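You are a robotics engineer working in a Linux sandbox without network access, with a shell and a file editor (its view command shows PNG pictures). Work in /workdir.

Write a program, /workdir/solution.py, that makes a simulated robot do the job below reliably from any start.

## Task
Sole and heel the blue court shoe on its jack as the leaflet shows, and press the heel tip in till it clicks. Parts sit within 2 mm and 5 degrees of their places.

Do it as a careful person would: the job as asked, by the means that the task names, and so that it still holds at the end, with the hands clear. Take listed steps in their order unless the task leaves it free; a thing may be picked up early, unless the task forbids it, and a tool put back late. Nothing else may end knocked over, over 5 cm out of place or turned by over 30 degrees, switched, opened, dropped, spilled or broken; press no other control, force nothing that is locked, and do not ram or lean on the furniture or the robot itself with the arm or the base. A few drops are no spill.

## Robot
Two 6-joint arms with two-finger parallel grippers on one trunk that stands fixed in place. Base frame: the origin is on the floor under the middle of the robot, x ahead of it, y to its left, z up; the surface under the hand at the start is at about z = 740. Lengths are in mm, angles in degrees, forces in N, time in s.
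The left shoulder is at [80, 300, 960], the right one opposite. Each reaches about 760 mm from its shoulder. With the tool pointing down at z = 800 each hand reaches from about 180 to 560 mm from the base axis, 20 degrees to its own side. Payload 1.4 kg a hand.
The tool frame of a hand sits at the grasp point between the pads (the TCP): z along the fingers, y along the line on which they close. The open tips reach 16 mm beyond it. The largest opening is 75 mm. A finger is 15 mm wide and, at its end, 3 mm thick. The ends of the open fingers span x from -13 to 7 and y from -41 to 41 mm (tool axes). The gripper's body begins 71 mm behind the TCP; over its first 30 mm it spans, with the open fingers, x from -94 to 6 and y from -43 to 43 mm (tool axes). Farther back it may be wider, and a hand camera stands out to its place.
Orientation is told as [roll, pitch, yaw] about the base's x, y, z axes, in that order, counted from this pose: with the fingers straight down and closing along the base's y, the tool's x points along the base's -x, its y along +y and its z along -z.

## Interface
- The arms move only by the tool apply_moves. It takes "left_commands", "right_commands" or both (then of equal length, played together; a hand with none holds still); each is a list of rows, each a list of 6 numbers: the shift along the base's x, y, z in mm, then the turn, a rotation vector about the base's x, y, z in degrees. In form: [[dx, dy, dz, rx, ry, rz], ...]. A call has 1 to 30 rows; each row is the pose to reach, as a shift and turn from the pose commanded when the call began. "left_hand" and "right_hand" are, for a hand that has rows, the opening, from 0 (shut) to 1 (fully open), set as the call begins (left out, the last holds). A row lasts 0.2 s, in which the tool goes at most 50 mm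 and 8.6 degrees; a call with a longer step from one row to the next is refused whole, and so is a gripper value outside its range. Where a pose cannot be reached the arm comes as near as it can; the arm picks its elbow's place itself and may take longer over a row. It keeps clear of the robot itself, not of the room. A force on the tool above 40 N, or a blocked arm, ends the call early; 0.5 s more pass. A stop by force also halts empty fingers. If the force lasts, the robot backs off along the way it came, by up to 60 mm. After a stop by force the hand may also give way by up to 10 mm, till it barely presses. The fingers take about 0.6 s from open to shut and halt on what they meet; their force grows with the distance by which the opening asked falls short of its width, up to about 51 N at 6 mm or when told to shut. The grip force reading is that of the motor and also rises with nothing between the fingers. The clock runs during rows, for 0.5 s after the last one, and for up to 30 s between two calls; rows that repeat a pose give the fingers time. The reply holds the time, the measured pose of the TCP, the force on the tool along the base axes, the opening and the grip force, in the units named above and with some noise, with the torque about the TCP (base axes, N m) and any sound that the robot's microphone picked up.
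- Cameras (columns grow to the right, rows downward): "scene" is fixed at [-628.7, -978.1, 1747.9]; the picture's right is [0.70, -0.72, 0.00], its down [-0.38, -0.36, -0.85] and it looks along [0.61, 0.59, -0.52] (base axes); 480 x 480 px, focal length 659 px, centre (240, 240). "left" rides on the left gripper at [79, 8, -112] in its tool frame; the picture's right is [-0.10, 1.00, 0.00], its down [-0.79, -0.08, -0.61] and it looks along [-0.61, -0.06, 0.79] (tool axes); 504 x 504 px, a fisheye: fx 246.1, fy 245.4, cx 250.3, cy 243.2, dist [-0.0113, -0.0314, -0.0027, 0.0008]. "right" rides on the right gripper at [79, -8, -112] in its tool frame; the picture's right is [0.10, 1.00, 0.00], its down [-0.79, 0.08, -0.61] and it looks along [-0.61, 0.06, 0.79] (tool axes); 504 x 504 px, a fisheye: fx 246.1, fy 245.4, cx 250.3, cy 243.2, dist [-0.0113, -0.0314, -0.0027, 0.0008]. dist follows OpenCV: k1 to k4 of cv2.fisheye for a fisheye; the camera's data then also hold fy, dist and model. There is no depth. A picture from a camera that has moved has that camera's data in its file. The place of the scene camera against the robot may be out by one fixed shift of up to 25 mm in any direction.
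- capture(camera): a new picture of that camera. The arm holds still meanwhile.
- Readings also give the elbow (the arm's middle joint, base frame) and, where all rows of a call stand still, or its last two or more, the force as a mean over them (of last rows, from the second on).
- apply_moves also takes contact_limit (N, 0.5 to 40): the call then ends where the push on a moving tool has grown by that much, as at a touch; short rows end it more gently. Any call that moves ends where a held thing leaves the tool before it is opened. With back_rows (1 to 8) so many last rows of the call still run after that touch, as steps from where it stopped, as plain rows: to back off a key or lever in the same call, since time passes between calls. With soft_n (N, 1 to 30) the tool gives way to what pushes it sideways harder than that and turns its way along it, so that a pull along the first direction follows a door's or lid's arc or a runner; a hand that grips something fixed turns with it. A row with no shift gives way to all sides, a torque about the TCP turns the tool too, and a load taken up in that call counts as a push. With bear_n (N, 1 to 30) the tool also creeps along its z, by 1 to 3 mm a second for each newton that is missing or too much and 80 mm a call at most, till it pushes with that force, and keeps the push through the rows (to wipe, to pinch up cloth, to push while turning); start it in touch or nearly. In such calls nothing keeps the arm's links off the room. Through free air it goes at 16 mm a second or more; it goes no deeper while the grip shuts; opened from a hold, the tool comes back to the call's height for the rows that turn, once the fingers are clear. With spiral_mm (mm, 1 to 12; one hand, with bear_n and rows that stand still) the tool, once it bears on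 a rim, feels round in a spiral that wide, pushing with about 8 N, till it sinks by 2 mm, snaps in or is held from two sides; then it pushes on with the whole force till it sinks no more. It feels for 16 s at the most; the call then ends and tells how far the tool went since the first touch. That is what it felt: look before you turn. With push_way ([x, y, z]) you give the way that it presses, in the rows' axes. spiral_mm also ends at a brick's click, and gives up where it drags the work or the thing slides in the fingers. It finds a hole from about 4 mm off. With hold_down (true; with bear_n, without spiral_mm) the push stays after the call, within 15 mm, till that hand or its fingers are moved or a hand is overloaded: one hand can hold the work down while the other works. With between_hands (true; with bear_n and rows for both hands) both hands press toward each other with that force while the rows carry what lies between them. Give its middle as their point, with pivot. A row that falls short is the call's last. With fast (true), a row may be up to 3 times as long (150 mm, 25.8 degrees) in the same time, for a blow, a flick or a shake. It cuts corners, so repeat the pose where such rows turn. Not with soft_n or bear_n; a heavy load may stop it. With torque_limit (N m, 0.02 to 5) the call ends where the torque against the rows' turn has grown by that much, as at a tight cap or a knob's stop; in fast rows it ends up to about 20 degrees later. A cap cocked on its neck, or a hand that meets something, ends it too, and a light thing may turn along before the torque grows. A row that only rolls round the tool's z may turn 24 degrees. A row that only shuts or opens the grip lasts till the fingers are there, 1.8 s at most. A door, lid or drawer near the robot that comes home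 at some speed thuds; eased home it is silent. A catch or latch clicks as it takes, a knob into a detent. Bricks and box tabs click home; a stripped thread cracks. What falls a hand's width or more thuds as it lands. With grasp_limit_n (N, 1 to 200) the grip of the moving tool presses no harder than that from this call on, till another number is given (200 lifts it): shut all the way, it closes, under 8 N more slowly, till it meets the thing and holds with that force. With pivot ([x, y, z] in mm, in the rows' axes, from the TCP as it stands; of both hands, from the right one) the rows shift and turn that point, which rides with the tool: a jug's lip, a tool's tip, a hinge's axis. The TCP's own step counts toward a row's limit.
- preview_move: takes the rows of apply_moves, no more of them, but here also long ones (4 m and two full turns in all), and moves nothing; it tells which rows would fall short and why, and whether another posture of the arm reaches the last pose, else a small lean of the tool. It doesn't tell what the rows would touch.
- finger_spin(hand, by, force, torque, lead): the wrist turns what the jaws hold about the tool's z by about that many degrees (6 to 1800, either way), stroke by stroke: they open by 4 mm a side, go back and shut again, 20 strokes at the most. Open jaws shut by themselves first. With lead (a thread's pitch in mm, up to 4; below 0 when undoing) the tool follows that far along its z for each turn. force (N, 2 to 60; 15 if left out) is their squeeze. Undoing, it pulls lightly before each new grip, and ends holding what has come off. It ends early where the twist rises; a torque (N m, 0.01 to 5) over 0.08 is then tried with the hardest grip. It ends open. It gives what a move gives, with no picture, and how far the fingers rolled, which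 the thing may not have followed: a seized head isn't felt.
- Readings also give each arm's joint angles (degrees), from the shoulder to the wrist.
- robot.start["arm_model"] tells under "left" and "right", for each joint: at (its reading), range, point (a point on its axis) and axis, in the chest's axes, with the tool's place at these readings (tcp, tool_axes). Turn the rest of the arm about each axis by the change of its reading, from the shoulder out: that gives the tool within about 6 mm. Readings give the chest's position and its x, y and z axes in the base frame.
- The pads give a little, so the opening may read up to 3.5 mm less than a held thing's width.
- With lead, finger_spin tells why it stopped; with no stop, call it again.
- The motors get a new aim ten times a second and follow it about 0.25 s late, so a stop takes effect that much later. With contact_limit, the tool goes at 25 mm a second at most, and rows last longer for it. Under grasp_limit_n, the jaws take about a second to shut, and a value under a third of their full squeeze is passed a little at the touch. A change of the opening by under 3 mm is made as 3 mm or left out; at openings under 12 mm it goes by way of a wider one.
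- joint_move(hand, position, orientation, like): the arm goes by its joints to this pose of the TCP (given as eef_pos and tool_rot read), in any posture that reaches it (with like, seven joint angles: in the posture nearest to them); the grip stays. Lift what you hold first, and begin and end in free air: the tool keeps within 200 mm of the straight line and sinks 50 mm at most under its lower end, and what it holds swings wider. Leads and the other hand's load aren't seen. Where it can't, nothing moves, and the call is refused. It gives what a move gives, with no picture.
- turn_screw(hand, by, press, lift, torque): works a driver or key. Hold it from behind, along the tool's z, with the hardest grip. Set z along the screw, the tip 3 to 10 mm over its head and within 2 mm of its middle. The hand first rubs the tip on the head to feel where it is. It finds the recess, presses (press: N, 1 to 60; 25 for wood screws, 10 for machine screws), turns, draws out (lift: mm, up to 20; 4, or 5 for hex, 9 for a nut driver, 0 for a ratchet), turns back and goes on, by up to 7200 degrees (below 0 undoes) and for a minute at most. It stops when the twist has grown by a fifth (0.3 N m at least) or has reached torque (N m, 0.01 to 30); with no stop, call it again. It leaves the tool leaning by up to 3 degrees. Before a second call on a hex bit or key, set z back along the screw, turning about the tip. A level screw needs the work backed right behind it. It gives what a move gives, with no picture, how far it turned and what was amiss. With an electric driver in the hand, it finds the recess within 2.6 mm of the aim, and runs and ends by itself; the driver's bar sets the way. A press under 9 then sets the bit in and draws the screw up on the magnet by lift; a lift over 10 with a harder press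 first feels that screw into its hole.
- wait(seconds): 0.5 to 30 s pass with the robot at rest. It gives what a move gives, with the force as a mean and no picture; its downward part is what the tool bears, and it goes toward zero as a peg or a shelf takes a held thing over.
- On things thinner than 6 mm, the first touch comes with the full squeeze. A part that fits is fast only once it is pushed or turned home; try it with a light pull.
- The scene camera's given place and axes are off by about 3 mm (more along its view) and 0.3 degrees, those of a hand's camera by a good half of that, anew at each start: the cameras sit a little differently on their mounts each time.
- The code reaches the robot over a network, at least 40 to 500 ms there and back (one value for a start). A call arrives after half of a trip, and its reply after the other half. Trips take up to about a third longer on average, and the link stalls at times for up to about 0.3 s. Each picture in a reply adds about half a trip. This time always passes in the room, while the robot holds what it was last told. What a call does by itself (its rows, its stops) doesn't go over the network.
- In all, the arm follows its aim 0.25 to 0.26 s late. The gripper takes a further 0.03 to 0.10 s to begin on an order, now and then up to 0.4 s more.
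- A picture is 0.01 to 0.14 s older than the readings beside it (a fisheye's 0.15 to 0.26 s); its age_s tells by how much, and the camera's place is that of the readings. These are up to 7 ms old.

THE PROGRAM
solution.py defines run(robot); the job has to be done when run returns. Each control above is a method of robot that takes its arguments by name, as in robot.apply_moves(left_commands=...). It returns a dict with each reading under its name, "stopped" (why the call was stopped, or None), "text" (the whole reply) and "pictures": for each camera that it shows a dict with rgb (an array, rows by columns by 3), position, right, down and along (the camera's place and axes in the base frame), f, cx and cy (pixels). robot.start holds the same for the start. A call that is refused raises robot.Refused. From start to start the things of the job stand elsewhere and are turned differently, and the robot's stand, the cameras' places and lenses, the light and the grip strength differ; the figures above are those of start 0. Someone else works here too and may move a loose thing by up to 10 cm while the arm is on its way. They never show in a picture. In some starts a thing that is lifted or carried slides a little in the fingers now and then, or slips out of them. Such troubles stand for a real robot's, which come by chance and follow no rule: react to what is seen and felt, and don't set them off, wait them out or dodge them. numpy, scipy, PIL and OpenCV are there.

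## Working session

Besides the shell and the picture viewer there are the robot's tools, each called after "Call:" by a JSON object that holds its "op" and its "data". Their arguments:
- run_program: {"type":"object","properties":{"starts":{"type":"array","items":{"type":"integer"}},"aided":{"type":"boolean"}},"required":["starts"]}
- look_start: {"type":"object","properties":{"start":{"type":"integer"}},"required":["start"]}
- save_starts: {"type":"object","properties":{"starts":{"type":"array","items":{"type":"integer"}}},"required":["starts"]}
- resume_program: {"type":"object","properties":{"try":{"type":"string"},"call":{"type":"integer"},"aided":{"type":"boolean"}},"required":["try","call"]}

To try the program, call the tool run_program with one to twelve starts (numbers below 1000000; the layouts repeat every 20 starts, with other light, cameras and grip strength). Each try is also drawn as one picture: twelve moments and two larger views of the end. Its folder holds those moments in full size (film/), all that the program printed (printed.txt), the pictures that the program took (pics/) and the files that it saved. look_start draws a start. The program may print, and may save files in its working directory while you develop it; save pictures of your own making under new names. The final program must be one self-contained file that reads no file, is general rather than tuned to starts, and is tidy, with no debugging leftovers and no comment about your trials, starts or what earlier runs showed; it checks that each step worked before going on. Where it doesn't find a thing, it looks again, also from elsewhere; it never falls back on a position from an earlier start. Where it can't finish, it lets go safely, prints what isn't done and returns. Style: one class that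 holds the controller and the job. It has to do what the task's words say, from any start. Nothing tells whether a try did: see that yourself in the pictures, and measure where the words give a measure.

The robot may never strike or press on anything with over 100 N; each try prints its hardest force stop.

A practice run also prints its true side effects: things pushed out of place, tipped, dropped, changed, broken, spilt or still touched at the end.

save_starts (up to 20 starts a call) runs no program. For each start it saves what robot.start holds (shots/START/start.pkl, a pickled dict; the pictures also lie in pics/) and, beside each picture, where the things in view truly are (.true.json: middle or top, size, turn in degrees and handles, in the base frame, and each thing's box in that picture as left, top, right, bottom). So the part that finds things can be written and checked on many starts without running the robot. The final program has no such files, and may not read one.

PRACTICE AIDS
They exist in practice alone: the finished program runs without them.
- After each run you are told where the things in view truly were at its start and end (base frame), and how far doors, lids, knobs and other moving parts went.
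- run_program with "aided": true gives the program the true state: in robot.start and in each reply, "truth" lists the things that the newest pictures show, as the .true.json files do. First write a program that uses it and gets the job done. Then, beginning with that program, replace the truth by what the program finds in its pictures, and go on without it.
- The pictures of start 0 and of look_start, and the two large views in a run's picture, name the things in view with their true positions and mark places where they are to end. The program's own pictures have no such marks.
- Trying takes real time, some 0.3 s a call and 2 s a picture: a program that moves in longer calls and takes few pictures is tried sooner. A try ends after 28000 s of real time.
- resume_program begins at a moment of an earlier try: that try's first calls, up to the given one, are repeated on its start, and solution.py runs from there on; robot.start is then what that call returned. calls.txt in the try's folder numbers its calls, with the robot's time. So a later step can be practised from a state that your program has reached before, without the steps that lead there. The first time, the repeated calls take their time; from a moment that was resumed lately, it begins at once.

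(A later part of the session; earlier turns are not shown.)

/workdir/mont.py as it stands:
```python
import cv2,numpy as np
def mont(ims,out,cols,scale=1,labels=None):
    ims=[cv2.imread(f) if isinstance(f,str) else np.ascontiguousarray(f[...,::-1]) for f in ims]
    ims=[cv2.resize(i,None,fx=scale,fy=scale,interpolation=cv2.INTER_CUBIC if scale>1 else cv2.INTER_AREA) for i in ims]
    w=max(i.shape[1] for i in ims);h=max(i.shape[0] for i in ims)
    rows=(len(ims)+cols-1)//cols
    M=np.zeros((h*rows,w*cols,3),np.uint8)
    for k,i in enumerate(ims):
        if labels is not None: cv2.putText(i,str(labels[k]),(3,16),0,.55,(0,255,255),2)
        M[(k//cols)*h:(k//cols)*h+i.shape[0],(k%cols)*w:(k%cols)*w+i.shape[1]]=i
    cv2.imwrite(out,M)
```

Call:
{"op": "run_program", "data": {"starts": [522,538,526,539,523,532,520,527,531,533,524,536]}}

```text
start 522: the program ran to its end; ended at 677 s after 423 calls; force stops 0; side effects: none; picture: runs/030_start522/film.png
truly, at the start (base frame, mm): steel shank middle [500.0, 305.0, 779.0], turned -177.0 degrees; leather sole middle [464.0, 224.0, 782.0], turned -177.0 degrees; cork filler middle [389.0, -41.0, 759.0], turned 179.0 degrees; rubber tread middle [519.0, -42.0, 760.0], turned 179.0 degrees; block heel middle [571.0, -199.0, 756.0], turned 7.0 degrees; heel plate middle [455.0, -129.0, 759.0], turned 179.0 degrees; heel tip middle [326.0, -113.0, 748.0], turned 78.0 degrees; black strap end middle [374.0, -314.0, 746.0], turned -90.0 degrees; white strap end middle [397.0, -254.0, 746.0], turned -90.0 degrees; sole rest middle [463.0, 250.0, 770.0], turned -177.0 degrees; black strap middle [485.0, -314.0, 743.0]; white strap middle [485.0, -255.0, 744.0]; cork sandal sole middle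 [485.0, -419.0, 760.0], turned 0.0 degrees; white strap end middle [573.0, -254.0, 746.0], turned -90.0 degrees; black strap end middle [596.0, -314.0, 746.0], turned -90.0 degrees; tagged party shoe middle [440.0, 500.0, 760.0], turned -2.0 degrees
truly, at the end (base frame, mm): leather sole middle [475.0, 71.0, 869.0], turned -180.0 degrees; rubber tread middle [402.0, 73.0, 892.0], turned -180.0 degrees; block heel middle [566.0, 70.0, 867.0], turned -180.0 degrees; heel plate middle [567.0, 70.0, 884.0], turned -179.0 degrees; heel tip middle [566.0, 70.0, 884.0], turned 179.0 degrees; black strap end middle [374.0, -314.0, 746.0], turned -90.0 degrees; tagged party shoe middle [440.0, 500.0, 760.0], turned -2.0 degrees; cork sandal sole middle [485.0, -419.0, 760.0], turned 0.0 degrees; white strap end middle [397.0, -254.0, 746.0], turned -90.0 degrees; pink shoe box right inner wall middle [248.0, 526.0, 741.0], turned to 0.0 degrees (shut 90.0, open 0.0); black strap middle [485.0, -314.0, 743.0]; sole rest middle [463.0, 249.0, 770.0], turned -178.0 degrees; white strap middle [485.0, -255.0, 744.0]; black strap end middle [596.0, -314.0, 746.0], turned -90.0 degrees; white strap end middle [573.0, -254.0, 746.0], turned -90.0 degrees; unsoled court shoe middle [475.0, 71.0, 830.0], turned -180.0 degrees
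truly, parts that move: pink shoe box right inner wall turns from 90 (shut) to 0 (open) degrees: 0 at the start, 0 to 0 on the way, 0 at the end; pink shoe box right wall top turns from 90 (shut) to 0 (open) degrees: 0 at the start, 0 to 0 on the way, 0 at the end; pink shoe box right back ear turns from 90 (shut) to 0 (open) degrees: 0 at the start, 0 to 0 on the way, 0 at the end; pink shoe box right outer wall turns from 90 (shut) to 0 (open) degrees: 0 at the start, 0 to 0 on the way, 0 at the end; pink shoe box right lid wing turns from 90 (shut) to 0 (open) degrees: 0 at the start, 0 to 0 on the way, 0 at the end
The shoe is soled and heeled, and the tip has clicked home.

start 538: the program ran to its end; ended at 1452 s after 632 calls; force stops 0; side effects: none; picture: runs/030_start538/film.png
truly, at the start (base frame, mm): steel shank middle [554.0, 200.0, 779.0], turned -178.0 degrees; leather sole middle [517.0, 120.0, 782.0], turned -178.0 degrees; cork filler middle [448.0, -134.0, 759.0], turned -178.0 degrees; rubber tread middle [578.0, -130.0, 760.0], turned -178.0 degrees; block heel middle [606.0, -294.0, 756.0], turned 66.0 degrees; heel plate middle [518.0, -220.0, 759.0], turned -178.0 degrees; heel tip middle [446.0, -331.0, 748.0], turned -91.0 degrees; white strap end middle [476.0, -352.0, 746.0], turned -91.0 degrees; black strap end middle [424.0, -414.0, 746.0], turned -90.0 degrees; tagged party shoe middle [490.0, 400.0, 760.0], turned -2.0 degrees; pink shoe box right inner wall middle [298.0, 426.0, 741.0], turned to 0.0 degrees (shut 90.0, open 0.0); parts board middle [517.0, -172.0, 752.0], turned -88.0 degrees; white strap middle [564.0, -354.0, 744.0]; black strap middle [535.0, -414.0, 743.0]; sole rest middle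 [516.0, 145.0, 770.0], turned -178.0 degrees; pink shoe box right wall top middle [298.0, 460.0, 741.0], turned to 0.0 degrees (shut 90.0, open 0.0)
truly, at the end (base frame, mm): leather sole middle [526.0, -29.0, 869.0], turned -180.0 degrees; rubber tread middle [452.0, -28.0, 892.0], turned -180.0 degrees; block heel middle [616.0, -30.0, 867.0], turned -180.0 degrees; heel plate middle [616.0, -30.0, 884.0], turned 180.0 degrees; heel tip middle [616.0, -30.0, 884.0], turned 179.0 degrees; black strap end middle [424.0, -414.0, 746.0], turned -90.0 degrees; pink shoe box right inner wall middle [298.0, 426.0, 741.0], turned to 0.0 degrees (shut 90.0, open 0.0); pink shoe box right wall top middle [298.0, 460.0, 741.0], turned to 0.0 degrees (shut 90.0, open 0.0); pink shoe box right outer wall middle [298.0, 495.0, 741.0], turned to 0.0 degrees (shut 90.0, open 0.0); pink shoe box right back ear middle [397.0, 499.0, 741.0], turned to 0.0 degrees (shut 90.0, open 0.0); tagged party shoe middle [490.0, 400.0, 760.0], turned -2.0 degrees; white strap end middle [475.0, -351.0, 746.0], turned -89.0 degrees; pink shoe box right front ear middle [198.0, 499.0, 741.0], turned to -0.0 degrees (shut 90.0, open 0.0); black strap middle [535.0, -414.0, 743.0]; pink shoe box right lid wing middle [499.0, 514.0, 741.0], turned to 0.0 degrees (shut 90.0, open 0.0); cork sandal sole middle [535.0, -519.0, 760.0], turned 0.0 degrees
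truly, parts that move: pink shoe box right inner wall turns from 90 (shut) to 0 (open) degrees: 0 at the start, 0 to 0 on the way, 0 at the end; pink shoe box right wall top turns from 90 (shut) to 0 (open) degrees: 0 at the start, 0 to 0 on the way, 0 at the end; pink shoe box right outer wall turns from 90 (shut) to 0 (open) degrees: 0 at the start, 0 to 0 on the way, 0 at the end; pink shoe box right back ear turns from 90 (shut) to 0 (open) degrees: 0 at the start, 0 to 0 on the way, 0 at the end; pink shoe box right front ear turns from 90 (shut) to 0 (open) degrees: -0 at the start, -0 to -0 on the way, -0 at the end; pink shoe box right lid wing turns from 90 (shut) to 0 (open) degrees: 0 at the start, 0 to 0 on the way, 0 at the end
Trying again: the shank is not seen where it was.
Trying again: the shank is not seen where it was.
Trying again: the cork is not seen where it was.
Trying again: the cork is not seen where it was.
Trying again: the cork is not seen where it was.
Trying again: the cork is not seen where it was.
Trying again: the cork is not seen where it was.
Trying again: the cork is not seen where it was.
Trying again: the cork is not seen where it was.
The shoe is soled and heeled, and the tip has clicked home.

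start 526: the program ran to its end; ended at 855 s after 425 calls; force stops 0; side effects: none; picture: runs/030_start526/film.png
truly, at the start (base frame, mm): steel shank middle [553.0, 273.0, 779.0], turned -176.0 degrees; leather sole middle [520.0, 192.0, 782.0], turned -176.0 degrees; cork filler middle [452.0, -28.0, 759.0], turned 176.0 degrees; rubber tread middle [582.0, -36.0, 760.0], turned 176.0 degrees; block heel middle [463.0, -206.0, 756.0], turned 54.0 degrees; heel plate middle [513.0, -120.0, 759.0], turned 176.0 degrees; heel tip middle [560.0, -213.0, 748.0], turned 70.0 degrees; black strap end middle [424.0, -314.0, 746.0], turned -90.0 degrees; white strap end middle [447.0, -254.0, 746.0], turned -90.0 degrees; black strap middle [535.0, -314.0, 743.0]; sole rest middle [518.0, 217.0, 770.0], turned -176.0 degrees; white strap middle [535.0, -255.0, 744.0]; cork sandal sole middle [535.0, -419.0, 760.0], turned 0.0 degrees; tagged party shoe middle [490.0, 500.0, 760.0], turned -2.0 degrees; white strap end middle [623.0, -254.0, 746.0], turned -90.0 degrees; unsoled court shoe middle [525.0, 71.0, 830.0], turned -180.0 degrees
truly, at the end (base frame, mm): leather sole middle [525.0, 71.0, 869.0], turned 180.0 degrees; rubber tread middle [452.0, 73.0, 892.0], turned 180.0 degrees; block heel middle [616.0, 70.0, 867.0], turned 180.0 degrees; heel plate middle [616.0, 70.0, 884.0], turned 180.0 degrees; heel tip middle [616.0, 70.0, 884.0], turned 180.0 degrees; black strap end middle [424.0, -314.0, 746.0], turned -90.0 degrees; pink shoe box right inner wall middle [298.0, 526.0, 741.0], turned to 0.0 degrees (shut 90.0, open 0.0); tagged party shoe middle [490.0, 500.0, 760.0], turned -2.0 degrees; white strap end middle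 [447.0, -254.0, 746.0], turned -90.0 degrees; cork sandal sole middle [535.0, -419.0, 760.0], turned 0.0 degrees; black strap middle [535.0, -314.0, 743.0]; white strap middle [535.0, -255.0, 744.0]; sole rest middle [519.0, 217.0, 770.0], turned -176.0 degrees; pink shoe box right lid wing middle [499.0, 614.0, 741.0], turned to 0.0 degrees (shut 90.0, open 0.0); black strap end middle [646.0, -314.0, 746.0], turned -90.0 degrees; white strap end middle [623.0, -254.0, 746.0], turned -90.0 degrees
truly, parts that move: pink shoe box right inner wall turns from 90 (shut) to 0 (open) degrees: 0 at the start, 0 to 0 on the way, 0 at the end; pink shoe box right back ear turns from 90 (shut) to 0 (open) degrees: 0 at the start, 0 to 0 on the way, 0 at the end; pink shoe box right wall top turns from 90 (shut) to 0 (open) degrees: 0 at the start, 0 to 0 on the way, 0 at the end; pink shoe box right lid wing turns from 90 (shut) to 0 (open) degrees: 0 at the start, 0 to 0 on the way, 0 at the end
The shoe is soled and heeled, and the tip has clicked home.

start 539: the program ran to its end; ended at 532 s after 354 calls; force stops 0; side effects: none; picture: runs/030_start539/film.png
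truly, at the start (base frame, mm): steel shank middle [405.0, 190.0, 779.0], turned 176.0 degrees; leather sole middle [359.0, 115.0, 782.0], turned 176.0 degrees; cork filler middle [299.0, -129.0, 759.0], turned 176.0 degrees; rubber tread middle [429.0, -137.0, 760.0], turned 176.0 degrees; block heel middle [435.0, -226.0, 764.0], turned 176.0 degrees; heel plate middle [361.0, -221.0, 759.0], turned 176.0 degrees; heel tip middle [332.0, -314.0, 748.0], turned -70.0 degrees; white strap middle [385.0, -355.0, 744.0]; white strap end middle [473.0, -354.0, 746.0], turned -90.0 degrees; tagged party shoe middle [340.0, 400.0, 760.0], turned -2.0 degrees; white strap end middle [297.0, -354.0, 746.0], turned -90.0 degrees; black strap middle [385.0, -414.0, 743.0]; parts board middle [365.0, -173.0, 752.0], turned -94.0 degrees; black strap end middle [496.0, -414.0, 746.0], turned -90.0 degrees; sole rest middle [361.0, 140.0, 770.0], turned 176.0 degrees; black strap end middle [274.0, -414.0, 746.0], turned -90.0 degrees
truly, at the end (base frame, mm): leather sole middle [375.0, -30.0, 869.0], turned 180.0 degrees; rubber tread middle [301.0, -28.0, 893.0], turned 179.0 degrees; block heel middle [466.0, -32.0, 867.0], turned 180.0 degrees; heel plate middle [467.0, -32.0, 884.0], turned 180.0 degrees; heel tip middle [466.0, -31.0, 884.0], turned 179.0 degrees; tagged party shoe middle [340.0, 400.0, 760.0], turned -2.0 degrees; white strap end middle [297.0, -354.0, 746.0], turned -90.0 degrees; black strap middle [385.0, -414.0, 743.0]; black strap end middle [274.0, -414.0, 746.0], turned -90.0 degrees; white strap middle [385.0, -355.0, 744.0]; cork sandal sole middle [385.0, -519.0, 760.0], turned 0.0 degrees; pink shoe box right lid wing middle [349.0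, 514.0, 741.0], turned to 0.0 degrees (shut 90.0, open 0.0); white strap end middle [473.0, -354.0, 746.0], turned -90.0 degrees; black strap end middle [496.0, -414.0, 746.0], turned -90.0 degrees; parts board middle [364.0, -173.0, 752.0], turned -94.0 degrees; pink shoe box lid middle [347.0, 635.0, 741.0], turned to -0.0 degrees (shut 90.0, open 0.0)
truly, parts that move: pink shoe box right lid wing turns from 90 (shut) to 0 (open) degrees: 0 at the start, 0 to 0 on the way, 0 at the end; pink shoe box lid turns from 90 (shut) to 0 (open) degrees: -0 at the start, -0 to -0 on the way, -0 at the end; pink shoe box back wall turns from 90 (shut) to 0 (open) degrees: -0 at the start, -0 to -0 on the way, -0 at the end; pink shoe box tuck flap turns from 90 (shut) to 0 (open) degrees: -0 at the start, -0 to -0 on the way, -0 at the end; pink shoe box right back ear turns from 90 (shut) to 0 (open) degrees: 0 at the start, 0 to 0 on the way, 0 at the end; pink shoe box right inner wall turns from 90 (shut) to 0 (open) degrees: 0 at the start, 0 to 0 on the way, 0 at the end; pink shoe box right wall top turns from 90 (shut) to 0 (open) degrees: 0 at the start, 0 to 0 on the way, 0 at the end; pink shoe box right outer wall turns from 90 (shut) to 0 (open) degrees: 0 at the start, 0 to 0 on the way, 0 at the end
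Trying again: the tip has left the fingers.
The shoe is soled and heeled, and the tip has clicked home.

start 523: the program ran to its end; ended at 565 s after 361 calls; force stops 0; side effects: none; picture: runs/030_start523/film.png
truly, at the start (base frame, mm): steel shank middle [444.0, 133.0, 779.0], turned -176.0 degrees; leather sole middle [411.0, 52.0, 782.0], turned -176.0 degrees; cork filler middle [341.0, -178.0, 759.0], turned 177.0 degrees; rubber tread middle [471.0, -185.0, 760.0], turned 177.0 degrees; block heel middle [483.0, -356.0, 756.0], turned -128.0 degrees; heel plate middle [404.0, -269.0, 759.0], turned 177.0 degrees; heel tip middle [350.0, -267.0, 757.0], turned 152.0 degrees; tagged party shoe middle [390.0, 350.0, 760.0], turned -2.0 degrees; parts board middle [407.0, -221.0, 752.0], turned -93.0 degrees; white strap end middle [347.0, -404.0, 746.0], turned -90.0 degrees; white strap middle [435.0, -405.0, 744.0]; black strap middle [435.0, -464.0, 743.0]; pink shoe box right lid wing middle [399.0, 464.0, 741.0], turned to 0.0 degrees (shut 90.0, open 0.0); black strap end middle [324.0, -464.0, 746.0], turned -90.0 degrees; unsoled court shoe middle [425.0, -79.0, 830.0], turned -180.0 degrees; pink shoe box right back ear middle [297.0, 449.0, 741.0], turned to 0.0 degrees (shut 90.0, open 0.0)
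truly, at the end (base frame, mm): leather sole middle [425.0, -80.0, 869.0], turned -180.0 degrees; rubber tread middle [352.0, -77.0, 892.0], turned -180.0 degrees; block heel middle [516.0, -80.0, 867.0], turned -180.0 degrees; heel plate middle [517.0, -80.0, 884.0], turned 179.0 degrees; heel tip middle [516.0, -80.0, 884.0], turned 180.0 degrees; tagged party shoe middle [390.0, 350.0, 760.0], turned -2.0 degrees; white strap end middle [347.0, -404.0, 746.0], turned -90.0 degrees; black strap end middle [324.0, -464.0, 746.0], turned -90.0 degrees; pink shoe box right back ear middle [297.0, 449.0, 741.0], turned to 0.0 degrees (shut 90.0, open 0.0); white strap middle [435.0, -405.0, 744.0]; black strap middle [435.0, -464.0, 743.0]; pink shoe box right inner wall middle [198.0, 376.0, 741.0], turned to 0.0 degrees (shut 90.0, open 0.0); pink shoe box right wall top middle [198.0, 410.0, 741.0], turned to 0.0 degrees (shut 90.0, open 0.0); pink shoe box right outer wall middle [198.0, 445.0, 741.0], turned to 0.0 degrees (shut 90.0, open 0.0); cork sandal sole middle [435.0, -569.0, 760.0], turned 0.0 degrees; white strap end middle [523.0, -404.0, 746.0], turned -90.0 degrees
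truly, parts that move: pink shoe box right lid wing turns from 90 (shut) to 0 (open) degrees: 0 at the start, 0 to 0 on the way, 0 at the end; pink shoe box right back ear turns from 90 (shut) to 0 (open) degrees: 0 at the start, 0 to 0 on the way, 0 at the end; pink shoe box right inner wall turns from 90 (shut) to 0 (open) degrees: 0 at the start, 0 to 0 on the way, 0 at the end; pink shoe box tuck flap turns from 90 (shut) to 0 (open) degrees: -0 at the start, -0 to -0 on the way, -0 at the end; pink shoe box lid turns from 90 (shut) to 0 (open) degrees: -0 at the start, -0 to -0 on the way, -0 at the end; pink shoe box right outer wall turns from 90 (shut) to 0 (open) degrees: 0 at the start, 0 to 0 on the way, 0 at the end; pink shoe box right wall top turns from 90 (shut) to 0 (open) degrees: 0 at the start, 0 to 0 on the way, 0 at the end; pink shoe box back wall turns from 90 (shut) to 0 (open) degrees: -0 at the start, -0 to -0 on the way, -0 at the end
Trying again: the sole does not seem to sit right.
Trying again: the plate does not seem to sit right.
The shoe is soled and heeled, and the tip has clicked home.

start 532: the program ran to its end; ended at 685 s after 433 calls; force stops 0; side effects: none; picture: runs/030_start532/film.png
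truly, at the start (base frame, mm): steel shank middle [408.0, 238.0, 779.0], turned -180.0 degrees; leather sole middle [368.0, 159.0, 782.0], turned -180.0 degrees; cork filler middle [301.0, -84.0, 759.0], turned -177.0 degrees; rubber tread middle [431.0, -78.0, 760.0], turned -177.0 degrees; block heel middle [447.0, -165.0, 764.0], turned -177.0 degrees; heel plate middle [373.0, -169.0, 759.0], turned -177.0 degrees; heel tip middle [416.0, -281.0, 748.0], turned 3.0 degrees; white strap middle [385.0, -305.0, 744.0]; black strap middle [385.0, -364.0, 743.0]; white strap end middle [473.0, -304.0, 746.0], turned -90.0 degrees; white strap end middle [297.0, -304.0, 746.0], turned -90.0 degrees; black strap end middle [496.0, -364.0, 746.0], turned -90.0 degrees; sole rest middle [368.0, 184.0, 770.0], turned -180.0 degrees; black strap end middle [274.0, -364.0, 746.0], turned -90.0 degrees; tagged party shoe middle [340.0, 450.0, 760.0], turned -2.0 degrees; cork sandal sole middle [385.0, -469.0, 760.0], turned 0.0 degrees
truly, at the end (base frame, mm): leather sole middle [375.0, 22.0, 869.0], turned -180.0 degrees; rubber tread middle [302.0, 23.0, 892.0], turned -180.0 degrees; block heel middle [466.0, 21.0, 867.0], turned -180.0 degrees; heel plate middle [466.0, 21.0, 884.0], turned -180.0 degrees; heel tip middle [466.0, 21.0, 884.0], turned 180.0 degrees; tagged party shoe middle [340.0, 450.0, 760.0], turned -2.0 degrees; cork sandal sole middle [385.0, -469.0, 760.0], turned 0.0 degrees; black strap middle [385.0, -364.0, 743.0]; black strap end middle [274.0, -364.0, 746.0], turned -90.0 degrees; white strap end middle [297.0, -304.0, 746.0], turned -90.0 degrees; white strap middle [385.0, -305.0, 744.0]; black strap end middle [496.0, -364.0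, 746.0], turned -90.0 degrees; white strap end middle [473.0, -304.0, 746.0], turned -90.0 degrees; pink shoe box right lid wing middle [349.0, 564.0, 741.0], turned to 0.0 degrees (shut 90.0, open 0.0); sole rest middle [368.0, 184.0, 770.0], turned 180.0 degrees; pattern card middle [614.0, -470.0, 860.0], turned -90.0 degrees
truly, parts that move: pink shoe box right lid wing turns from 90 (shut) to 0 (open) degrees: 0 at the start, 0 to 0 on the way, 0 at the end; pink shoe box right outer wall turns from 90 (shut) to 0 (open) degrees: 0 at the start, 0 to 0 on the way, 0 at the end; pink shoe box lid turns from 90 (shut) to 0 (open) degrees: -0 at the start, -0 to -0 on the way, -0 at the end; pink shoe box back wall turns from 90 (shut) to 0 (open) degrees: -0 at the start, -0 to -0 on the way, -0 at the end; pink shoe box right back ear turns from 90 (shut) to 0 (open) degrees: 0 at the start, 0 to 0 on the way, 0 at the end; pink shoe box right inner wall turns from 90 (shut) to 0 (open) degrees: 0 at the start, 0 to 0 on the way, 0 at the end; pink shoe box right wall top turns from 90 (shut) to 0 (open) degrees: 0 at the start, 0 to 0 on the way, 0 at the end
Trying again: the tip does not sit in its holder.
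Trying again: the tip does not sit in its holder.
The shoe is soled and heeled, and the tip has clicked home.

start 520: the program ran to its end; ended at 753 s after 377 calls; force stops 0; side effects: none; picture: runs/030_start520/film.png
truly, at the start (base frame, mm): steel shank middle [457.0, 172.0, 779.0], turned 178.0 degrees; leather sole middle [415.0, 94.0, 782.0], turned 178.0 degrees; cork filler middle [347.0, -144.0, 759.0], turned -177.0 degrees; rubber tread middle [477.0, -137.0, 760.0], turned -177.0 degrees; block heel middle [493.0, -225.0, 764.0], turned -177.0 degrees; heel plate middle [419.0, -228.0, 759.0], turned -177.0 degrees; heel tip middle [321.0, -311.0, 750.0], turned -155.0 degrees; white strap end middle [347.0, -354.0, 746.0], turned -90.0 degrees; white strap middle [435.0, -355.0, 744.0]; tagged party shoe middle [390.0, 400.0, 760.0], turned -2.0 degrees; parts board middle [417.0, -180.0, 752.0], turned -87.0 degrees; black strap middle [435.0, -414.0, 743.0]; black strap end middle [324.0, -414.0, 746.0], turned -90.0 degrees; white strap end middle [523.0, -354.0, 746.0], turned -90.0 degrees; sole rest middle [416.0, 120.0, 770.0], turned 178.0 degrees; black strap end middle [546.0, -414.0, 746.0], turned -90.0 degrees
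truly, at the end (base frame, mm): leather sole middle [425.0, -29.0, 869.0], turned 180.0 degrees; rubber tread middle [352.0, -27.0, 892.0], turned 180.0 degrees; block heel middle [516.0, -30.0, 867.0], turned -180.0 degrees; heel plate middle [517.0, -30.0, 884.0], turned -180.0 degrees; heel tip middle [516.0, -30.0, 884.0], turned -180.0 degrees; tagged party shoe middle [390.0, 400.0, 760.0], turned -2.0 degrees; black strap end middle [324.0, -414.0, 746.0], turned -90.0 degrees; white strap end middle [347.0, -354.0, 746.0], turned -90.0 degrees; black strap middle [435.0, -414.0, 743.0]; white strap middle [435.0, -355.0, 744.0]; cork sandal sole middle [435.0, -519.0, 760.0], turned 0.0 degrees; white strap end middle [523.0, -354.0, 746.0], turned -90.0 degrees; black strap end middle [546.0, -414.0, 746.0], turned -90.0 degrees; parts board middle [417.0, -180.0, 752.0], turned -87.0 degrees; sole rest middle [416.0, 120.0, 770.0], turned 178.0 degrees; pink shoe box tuck flap middle [492.0, 635.0, 741.0], turned to -0.0 degrees (shut 90.0, open 0.0)
truly, parts that move: pink shoe box right back ear turns from 90 (shut) to 0 (open) degrees: 0 at the start, 0 to 0 on the way, 0 at the end; pink shoe box right lid wing turns from 90 (shut) to 0 (open) degrees: 0 at the start, 0 to 0 on the way, 0 at the end; pink shoe box right inner wall turns from 90 (shut) to 0 (open) degrees: 0 at the start, 0 to 0 on the way, 0 at the end; pink shoe box right wall top turns from 90 (shut) to 0 (open) degrees: 0 at the start, 0 to 0 on the way, 0 at the end; pink shoe box right outer wall turns from 90 (shut) to 0 (open) degrees: 0 at the start, 0 to 0 on the way, 0 at the end; pink shoe box lid turns from 90 (shut) to 0 (open) degrees: -0 at the start, -0 to -0 on the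 way, -0 at the end; pink shoe box tuck flap turns from 90 (shut) to 0 (open) degrees: -0 at the start, -0 to -0 on the way, -0 at the end
Trying again: the tip is not seen where it was.
The shoe is soled and heeled, and the tip has clicked home.

start 527: the program ran to its end; ended at 649 s after 387 calls; force stops 0; side effects: none; picture: runs/030_start527/film.png
truly, at the start (base frame, mm): steel shank middle [507.0, 192.0, 779.0], turned 177.0 degrees; leather sole middle [463.0, 116.0, 782.0], turned 177.0 degrees; cork filler middle [407.0, -148.0, 759.0], turned -180.0 degrees; rubber tread middle [537.0, -148.0, 760.0], turned -180.0 degrees; block heel middle [554.0, -312.0, 756.0], turned 166.0 degrees; heel plate middle [474.0, -236.0, 759.0], turned -180.0 degrees; heel tip middle [560.0, -247.0, 756.0], turned -175.0 degrees; white strap end middle [397.0, -354.0, 746.0], turned -90.0 degrees; tagged party shoe middle [440.0, 400.0, 760.0], turned -2.0 degrees; white strap middle [485.0, -355.0, 744.0]; black strap end middle [374.0, -414.0, 746.0], turned -90.0 degrees; parts board middle [475.0, -188.0, 752.0], turned -90.0 degrees; black strap middle [485.0, -414.0, 743.0]; sole rest middle [464.0, 141.0, 770.0], turned 177.0 degrees; white strap end middle [573.0, -354.0, 746.0], turned -90.0 degrees; pink shoe box right inner wall middle [248.0, 426.0, 741.0], turned to 0.0 degrees (shut 90.0, open 0.0)
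truly, at the end (base frame, mm): leather sole middle [475.0, -29.0, 869.0], turned -180.0 degrees; rubber tread middle [402.0, -28.0, 892.0], turned -180.0 degrees; block heel middle [566.0, -29.0, 867.0], turned 180.0 degrees; heel plate middle [567.0, -30.0, 884.0], turned -180.0 degrees; heel tip middle [566.0, -30.0, 884.0], turned 179.0 degrees; black strap end middle [374.0, -414.0, 746.0], turned -90.0 degrees; tagged party shoe middle [440.0, 400.0, 760.0], turned -2.0 degrees; white strap end middle [397.0, -354.0, 746.0], turned -90.0 degrees; pink shoe box right inner wall middle [248.0, 426.0, 741.0], turned to 0.0 degrees (shut 90.0, open 0.0); pink shoe box right back ear middle [347.0, 499.0, 741.0], turned to 0.0 degrees (shut 90.0, open 0.0); pink shoe box right wall top middle [248.0, 460.0, 741.0], turned to 0.0 degrees (shut 90.0, open 0.0); pink shoe box right outer wall middle [248.0, 495.0, 741.0], turned to 0.0 degrees (shut 90.0, open 0.0); black strap middle [485.0, -414.0, 743.0]; white strap middle [485.0, -355.0, 744.0]; pink shoe box right lid wing middle [449.0, 514.0, 741.0], turned to 0.0 degrees (shut 90.0, open 0.0); cork sandal sole middle [485.0, -519.0, 760.0], turned 0.0 degrees
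truly, parts that move: pink shoe box right inner wall turns from 90 (shut) to 0 (open) degrees: 0 at the start, 0 to 0 on the way, 0 at the end; pink shoe box right back ear turns from 90 (shut) to 0 (open) degrees: 0 at the start, 0 to 0 on the way, 0 at the end; pink shoe box right wall top turns from 90 (shut) to 0 (open) degrees: 0 at the start, 0 to 0 on the way, 0 at the end; pink shoe box right outer wall turns from 90 (shut) to 0 (open) degrees: 0 at the start, 0 to 0 on the way, 0 at the end; pink shoe box right lid wing turns from 90 (shut) to 0 (open) degrees: 0 at the start, 0 to 0 on the way, 0 at the end
The shoe is soled and heeled, and the tip has clicked home.

start 531: the program ran to its end; ended at 635 s after 393 calls; force stops 0; side effects: none; picture: runs/030_start531/film.png
truly, at the start (base frame, mm): steel shank middle [512.0, 260.0, 779.0], turned -180.0 degrees; leather sole middle [473.0, 181.0, 782.0], turned -180.0 degrees; cork filler middle [396.0, -93.0, 759.0], turned 180.0 degrees; rubber tread middle [526.0, -94.0, 760.0], turned 180.0 degrees; block heel middle [534.0, -232.0, 761.0], turned 143.0 degrees; heel plate middle [462.0, -182.0, 759.0], turned 180.0 degrees; heel tip middle [393.0, -228.0, 749.0], turned 19.0 degrees; white strap end middle [397.0, -304.0, 746.0], turned -90.0 degrees; black strap end middle [374.0, -364.0, 746.0], turned -90.0 degrees; white strap middle [485.0, -305.0, 744.0]; black strap middle [485.0, -364.0, 743.0]; sole rest middle [472.0, 207.0, 770.0], turned -180.0 degrees; tagged party shoe middle [440.0, 450.0, 760.0], turned -2.0 degrees; white strap end middle [573.0, -304.0, 746.0], turned -90.0 degrees; parts board middle [463.0, -134.0, 752.0], turned -90.0 degrees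; cork sandal sole middle [485.0, -469.0, 760.0], turned 0.0 degrees
truly, at the end (base frame, mm): leather sole middle [476.0, 21.0, 869.0], turned -179.0 degrees; rubber tread middle [402.0, 22.0, 892.0], turned -179.0 degrees; block heel middle [566.0, 20.0, 867.0], turned -180.0 degrees; heel plate middle [567.0, 21.0, 884.0], turned -180.0 degrees; heel tip middle [566.0, 21.0, 884.0], turned -179.0 degrees; black strap end middle [374.0, -364.0, 746.0], turned -90.0 degrees; white strap end middle [397.0, -304.0, 746.0], turned -90.0 degrees; tagged party shoe middle [440.0, 450.0, 760.0], turned -2.0 degrees; pink shoe box right inner wall middle [248.0, 476.0, 741.0], turned to 0.0 degrees (shut 90.0, open 0.0); pink shoe box right wall top middle [248.0, 510.0, 741.0], turned to 0.0 degrees (shut 90.0, open 0.0); cork sandal sole middle [485.0, -469.0, 760.0], turned 0.0 degrees; black strap middle [485.0, -364.0, 743.0]; pink shoe box right back ear middle [347.0, 549.0, 741.0], turned to 0.0 degrees (shut 90.0, open 0.0); pink shoe box right outer wall middle [248.0, 545.0, 741.0], turned to 0.0 degrees (shut 90.0, open 0.0); white strap middle [485.0, -305.0, 744.0]; pink shoe box right lid wing middle [449.0, 564.0, 741.0], turned to 0.0 degrees (shut 90.0, open 0.0)
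truly, parts that move: pink shoe box right inner wall turns from 90 (shut) to 0 (open) degrees: 0 at the start, 0 to 0 on the way, 0 at the end; pink shoe box right wall top turns from 90 (shut) to 0 (open) degrees: 0 at the start, 0 to 0 on the way, 0 at the end; pink shoe box right back ear turns from 90 (shut) to 0 (open) degrees: 0 at the start, 0 to 0 on the way, 0 at the end; pink shoe box right outer wall turns from 90 (shut) to 0 (open) degrees: 0 at the start, 0 to 0 on the way, 0 at the end; pink shoe box right lid wing turns from 90 (shut) to 0 (open) degrees: 0 at the start, 0 to 0 on the way, 0 at the end
The shoe is soled and heeled, and the tip has clicked home.

start 533: the program ran to its end; ended at 916 s after 477 calls; force stops 0; side effects: none; picture: runs/030_start533/film.png
truly, at the start (base frame, mm): steel shank middle [465.0, 223.0, 779.0], turned 180.0 degrees; leather sole middle [425.0, 145.0, 782.0], turned 180.0 degrees; cork filler middle [357.0, -98.0, 759.0], turned 180.0 degrees; rubber tread middle [487.0, -98.0, 760.0], turned 180.0 degrees; block heel middle [488.0, -251.0, 756.0], turned 13.0 degrees; heel plate middle [424.0, -186.0, 759.0], turned -180.0 degrees; heel tip middle [345.0, -268.0, 748.0], turned 11.0 degrees; white strap middle [435.0, -305.0, 744.0]; white strap end middle [347.0, -304.0, 746.0], turned -90.0 degrees; black strap middle [435.0, -364.0, 743.0]; black strap end middle [324.0, -364.0, 746.0], turned -90.0 degrees; white strap end middle [523.0, -304.0, 746.0], turned -90.0 degrees; sole rest middle [425.0, 170.0, 770.0], turned -180.0 degrees; tagged party shoe middle [390.0, 450.0, 760.0], turned -2.0 degrees; black strap end middle [546.0, -364.0, 746.0], turned -90.0 degrees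; cork sandal sole middle [435.0, -469.0, 760.0], turned 0.0 degrees
truly, at the end (base frame, mm): leather sole middle [425.0, 20.0, 869.0], turned -180.0 degrees; rubber tread middle [352.0, 23.0, 892.0], turned 180.0 degrees; block heel middle [516.0, 20.0, 867.0], turned -180.0 degrees; heel plate middle [517.0, 20.0, 884.0], turned -180.0 degrees; heel tip middle [516.0, 20.0, 884.0], turned 179.0 degrees; tagged party shoe middle [390.0, 450.0, 760.0], turned -2.0 degrees; black strap end middle [324.0, -364.0, 746.0], turned -90.0 degrees; white strap end middle [347.0, -304.0, 746.0], turned -90.0 degrees; cork sandal sole middle [435.0, -469.0, 760.0], turned 0.0 degrees; black strap middle [435.0, -364.0, 743.0]; white strap middle [435.0, -305.0, 744.0]; pink shoe box right inner wall middle [198.0, 476.0, 741.0], turned to 0.0 degrees (shut 90.0, open 0.0); white strap end middle [523.0, -304.0, 746.0], turned -90.0 degrees; black strap end middle [546.0, -364.0, 746.0], turned -90.0 degrees; sole rest middle [425.0, 169.0, 770.0], turned 180.0 degrees; parts board middle [425.0, -139.0, 752.0], turned -90.0 degrees
truly, parts that move: pink shoe box right inner wall turns from 90 (shut) to 0 (open) degrees: 0 at the start, 0 to 0 on the way, 0 at the end; pink shoe box right back ear turns from 90 (shut) to 0 (open) degrees: 0 at the start, 0 to 0 on the way, 0 at the end; pink shoe box right wall top turns from 90 (shut) to 0 (open) degrees: 0 at the start, 0 to 0 on the way, 0 at the end; pink shoe box right outer wall turns from 90 (shut) to 0 (open) degrees: 0 at the start, 0 to 0 on the way, 0 at the end; pink shoe box right lid wing turns from 90 (shut) to 0 (open) degrees: 0 at the start, 0 to 0 on the way, 0 at the end; pink shoe box lid turns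 from 90 (shut) to 0 (open) degrees: -0 at the start, -0 to -0 on the way, -0 at the end; pink shoe box tuck flap turns from 90 (shut) to 0 (open) degrees: -0 at the start, -0 to -0 on the way, -0 at the end; pink shoe box right front ear turns from 90 (shut) to 0 (open) degrees: -0 at the start, -0 to -0 on the way, -0 at the end
Trying again: the plate has left the fingers.
Trying again: the fingers do not get round the tip.
The shoe is soled and heeled, and the tip has clicked home.

start 524: the program ran to its end; ended at 914 s after 520 calls; force stops 0; side effects: none; picture: runs/030_start524/film.png
truly, at the start (base frame, mm): steel shank middle [542.0, 294.0, 779.0], turned -179.0 degrees; leather sole middle [504.0, 215.0, 782.0], turned -179.0 degrees; cork filler middle [454.0, -49.0, 759.0], turned -179.0 degrees; rubber tread middle [584.0, -47.0, 760.0], turned -179.0 degrees; block heel middle [399.0, -215.0, 756.0], turned -2.0 degrees; heel plate middle [523.0, -136.0, 759.0], turned -179.0 degrees; heel tip middle [557.0, -231.0, 748.0], turned -108.0 degrees; black strap end middle [424.0, -314.0, 746.0], turned -90.0 degrees; white strap end middle [447.0, -254.0, 746.0], turned -90.0 degrees; sole rest middle [504.0, 240.0, 770.0], turned -179.0 degrees; black strap middle [535.0, -314.0, 743.0]; white strap middle [535.0, -255.0, 744.0]; cork sandal sole middle [535.0, -419.0, 760.0], turned 0.0 degrees; tagged party shoe middle [490.0, 500.0, 760.0], turned -2.0 degrees; white strap end middle [623.0, -254.0, 746.0], turned -89.0 degrees; unsoled court shoe middle [525.0, 71.0, 830.0], turned -180.0 degrees
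truly, at the end (base frame, mm): leather sole middle [525.0, 71.0, 869.0], turned 180.0 degrees; rubber tread middle [452.0, 73.0, 892.0], turned 180.0 degrees; block heel middle [616.0, 69.0, 867.0], turned 180.0 degrees; heel plate middle [617.0, 70.0, 884.0], turned 180.0 degrees; heel tip middle [616.0, 70.0, 884.0], turned 179.0 degrees; pink shoe box right inner wall middle [298.0, 526.0, 741.0], turned to 0.0 degrees (shut 90.0, open 0.0); black strap end middle [424.0, -314.0, 746.0], turned -90.0 degrees; tagged party shoe middle [490.0, 500.0, 760.0], turned -2.0 degrees; white strap end middle [447.0, -254.0, 746.0], turned -90.0 degrees; cork sandal sole middle [535.0, -419.0, 760.0], turned 0.0 degrees; black strap middle [535.0, -314.0, 743.0]; sole rest middle [504.0, 240.0, 770.0], turned -179.0 degrees; white strap middle [535.0, -255.0, 744.0]; pink shoe box right lid wing middle [499.0, 614.0, 741.0], turned to 0.0 degrees (shut 90.0, open 0.0); black strap end middle [646.0, -314.0, 746.0], turned -90.0 degrees; white strap end middle [623.0, -254.0, 746.0], turned -89.0 degrees
truly, parts that move: pink shoe box right inner wall turns from 90 (shut) to 0 (open) degrees: 0 at the start, 0 to 0 on the way, 0 at the end; pink shoe box right wall top turns from 90 (shut) to 0 (open) degrees: 0 at the start, 0 to 0 on the way, 0 at the end; pink shoe box right outer wall turns from 90 (shut) to 0 (open) degrees: 0 at the start, 0 to 0 on the way, 0 at the end; pink shoe box right back ear turns from 90 (shut) to 0 (open) degrees: 0 at the start, 0 to 0 on the way, 0 at the end; pink shoe box right lid wing turns from 90 (shut) to 0 (open) degrees: 0 at the start, 0 to 0 on the way, 0 at the end; pink shoe box right front ear turns from 90 (shut) to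 0 (open) degrees: -0 at the start, -0 to -0 on the way, -0 at the end
Trying again: the tip is not seen where it was.
The shoe is soled and heeled, and the tip has clicked home.

start 536: the program ran to its end; ended at 610 s after 397 calls; force stops 0; side effects: none; picture: runs/030_start536/film.png
truly, at the start (base frame, mm): steel shank middle [454.0, 225.0, 779.0], turned 178.0 degrees; leather sole middle [412.0, 147.0, 782.0], turned 178.0 degrees; cork filler middle [357.0, -98.0, 759.0], turned -180.0 degrees; rubber tread middle [487.0, -98.0, 760.0], turned -180.0 degrees; block heel middle [500.0, -243.0, 760.0], turned 137.0 degrees; heel plate middle [424.0, -186.0, 759.0], turned -180.0 degrees; heel tip middle [390.0, -241.0, 748.0], turned 4.0 degrees; white strap middle [435.0, -305.0, 744.0]; white strap end middle [347.0, -304.0, 746.0], turned -90.0 degrees; black strap middle [435.0, -364.0, 743.0]; black strap end middle [324.0, -364.0, 746.0], turned -90.0 degrees; white strap end middle [523.0, -304.0, 746.0], turned -90.0 degrees; sole rest middle [413.0, 172.0, 770.0], turned 178.0 degrees; tagged party shoe middle [390.0, 450.0, 760.0], turned -2.0 degrees; black strap end middle [546.0, -364.0, 746.0], turned -90.0 degrees; cork sandal sole middle [435.0, -469.0, 760.0], turned 0.0 degrees
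truly, at the end (base frame, mm): leather sole middle [426.0, 20.0, 869.0], turned -180.0 degrees; rubber tread middle [352.0, 23.0, 892.0], turned 180.0 degrees; block heel middle [516.0, 21.0, 867.0], turned 180.0 degrees; heel plate middle [516.0, 20.0, 884.0], turned -180.0 degrees; heel tip middle [516.0, 20.0, 884.0], turned 180.0 degrees; tagged party shoe middle [390.0, 450.0, 760.0], turned -2.0 degrees; black strap end middle [324.0, -364.0, 746.0], turned -90.0 degrees; white strap end middle [347.0, -304.0, 746.0], turned -90.0 degrees; cork sandal sole middle [435.0, -469.0, 760.0], turned 0.0 degrees; black strap middle [435.0, -364.0, 743.0]; white strap middle [435.0, -305.0, 744.0]; white strap end middle [523.0, -304.0, 746.0], turned -90.0 degrees; black strap end middle [546.0, -364.0, 746.0], turned -90.0 degrees; sole rest middle [413.0, 171.0, 770.0], turned 178.0 degrees; parts board middle [425.0, -138.0, 752.0], turned -90.0 degrees; pattern card middle [664.0, -470.0, 860.0], turned -90.0 degrees
truly, parts that move: pink shoe box right lid wing turns from 90 (shut) to 0 (open) degrees: 0 at the start, 0 to 0 on the way, 0 at the end; pink shoe box lid turns from 90 (shut) to 0 (open) degrees: -0 at the start, -0 to -0 on the way, -0 at the end; pink shoe box right back ear turns from 90 (shut) to 0 (open) degrees: 0 at the start, 0 to 0 on the way, 0 at the end; pink shoe box right inner wall turns from 90 (shut) to 0 (open) degrees: 0 at the start, 0 to 0 on the way, 0 at the end; pink shoe box right wall top turns from 90 (shut) to 0 (open) degrees: 0 at the start, 0 to 0 on the way, 0 at the end; pink shoe box back wall turns from 90 (shut) to 0 (open) degrees: -0 at the start, -0 to -0 on the way, -0 at the end; pink shoe box right outer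 wall turns from 90 (shut) to 0 (open) degrees: 0 at the start, 0 to 0 on the way, 0 at the end; pink shoe box tuck flap turns from 90 (shut) to 0 (open) degrees: -0 at the start, -0 to -0 on the way, -0 at the end
The shoe is soled and heeled, and the tip has clicked home.
```

```bash
cd /workdir; cat /tmp/hid.py; python3 /tmp/hid.py 030; ls runs/030_start538 runs/030_start538/film; cat /tmp/cl.py /tmp/m1.py
```

```text
import json,glob,numpy as np,cv2,sys
sys.path.insert(0,'/workdir')
from mont import mont
C={0:(425,-29),8:(425,-29),1:(375,-29),5:(375,-29),10:(375,-29),19:(375,-29),2:(475,71),3:(425,-79),4:(525,71),6:(525,71),7:(475,-29),9:(425,121),14:(425,121),11:(475,21),12:(375,21),13:(425,21),16:(425,21),17:(425,21),15:(475,121),18:(525,-29)}
ims=[];lab=[]
for d in sorted(glob.glob(f'/workdir/runs/{sys.argv[1]}_start*')):
    s=int(d.split('start')[1]); cx,cy=C[s%20]
    P=sorted(p for p in glob.glob(d+'/pics/*.json') if '/000_' not in p); J=[json.load(open(p)) for p in P]
    pos=np.array([j['position'] for j in J])
    low=pos[:,2]<900
    a=np.flatnonzero(low&(pos[:,1]<cy-60)&(np.arange(len(P))>25))[0]
    b=np.flatnonzero(low&(pos[:,1]>cy+90)&(np.arange(len(P))>a+12))[0]
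    for k in np.flatnonzero((np.abs(pos[:b,1]-cy)<60))[-1:]:
        j=J[k]; v=np.array([cx+10,cy,875])-pos[k]; x,y,z=v@j['right'],v@j['down'],v@j['along']; r=np.hypot(x,y); t=np.arctan2(r,z)
        u,w=j['cx']+j['f']*t*x/r,j['cy']+j['f']*t*y/r
        im=cv2.imread(P[k][:-5]+'.png'); im=cv2.getRectSubPix(im,(300,300),(float(np.clip(u,150,354)),float(np.clip(w,150,354))))[::-1,::-1]
        ims.append(im[...,::-1].copy()); lab.append(f'{s}')
mont(ims,'/workdir/v/hid.png',4,1.3,lab)
runs/030_start538:
calls.txt
film
film.png
pics
printed.txt
solution.py

runs/030_start538/film:
00_0s.png
01_60s.png
02_107s.png
03_158s.png
04_229s.png
05_320s.png
06_504s.png
07_722s.png
08_938s.png
09_1099s.png
10_1284s.png
11_1452s.png
import json,glob,sys
run,a,b=sys.argv[1],int(sys.argv[2]),int(sys.argv[3])
P=sorted(p for p in glob.glob(f'/workdir/runs/{run}/pics/*.json') if '/000_' not in p)
L=[l.split() for l in open(f'/workdir/runs/{run}/calls.txt')]
caps=[l[:2] for l in L if 'capture' in l]
print(' | '.join('%s %ss %s %s'%(c[0],c[1].split('.')[0],p.split('_')[-1][0],' '.join('%d'%v for v in json.load(open(p))['position'])) for c,p in list(zip(caps,P)) if a<=int(c[0])<=b))
import sys,glob,json,cv2,numpy as np
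run=sys.argv[1]; caps=[int(l.split()[0]) for l in open(f'/workdir/runs/{run}/calls.txt') if 'capture' in l]
P=sorted(p for p in glob.glob(f'/workdir/runs/{run}/pics/*.png') if '/000_' not in p); assert len(P)==len(caps),(len(P),len(caps))
ims=[]
for n in map(int,sys.argv[2:]):
    x=P[caps.index(n)]; j=json.load(open(x[:-4]+'.json')); print(n,x.split('/')[-1],j['position'],j['along']); ims.append(cv2.imread(x)[::-1,::-1].copy()); cv2.putText(ims[-1],str(n),(5,25),0,.8,(0,255,255),2)
ims+=[0*ims[0]]*(-len(ims)%3)
cv2.imwrite('/workdir/v/a.png',np.vstack([np.hstack(ims[i:i+3]) for i in range(0,len(ims),3)]))
```

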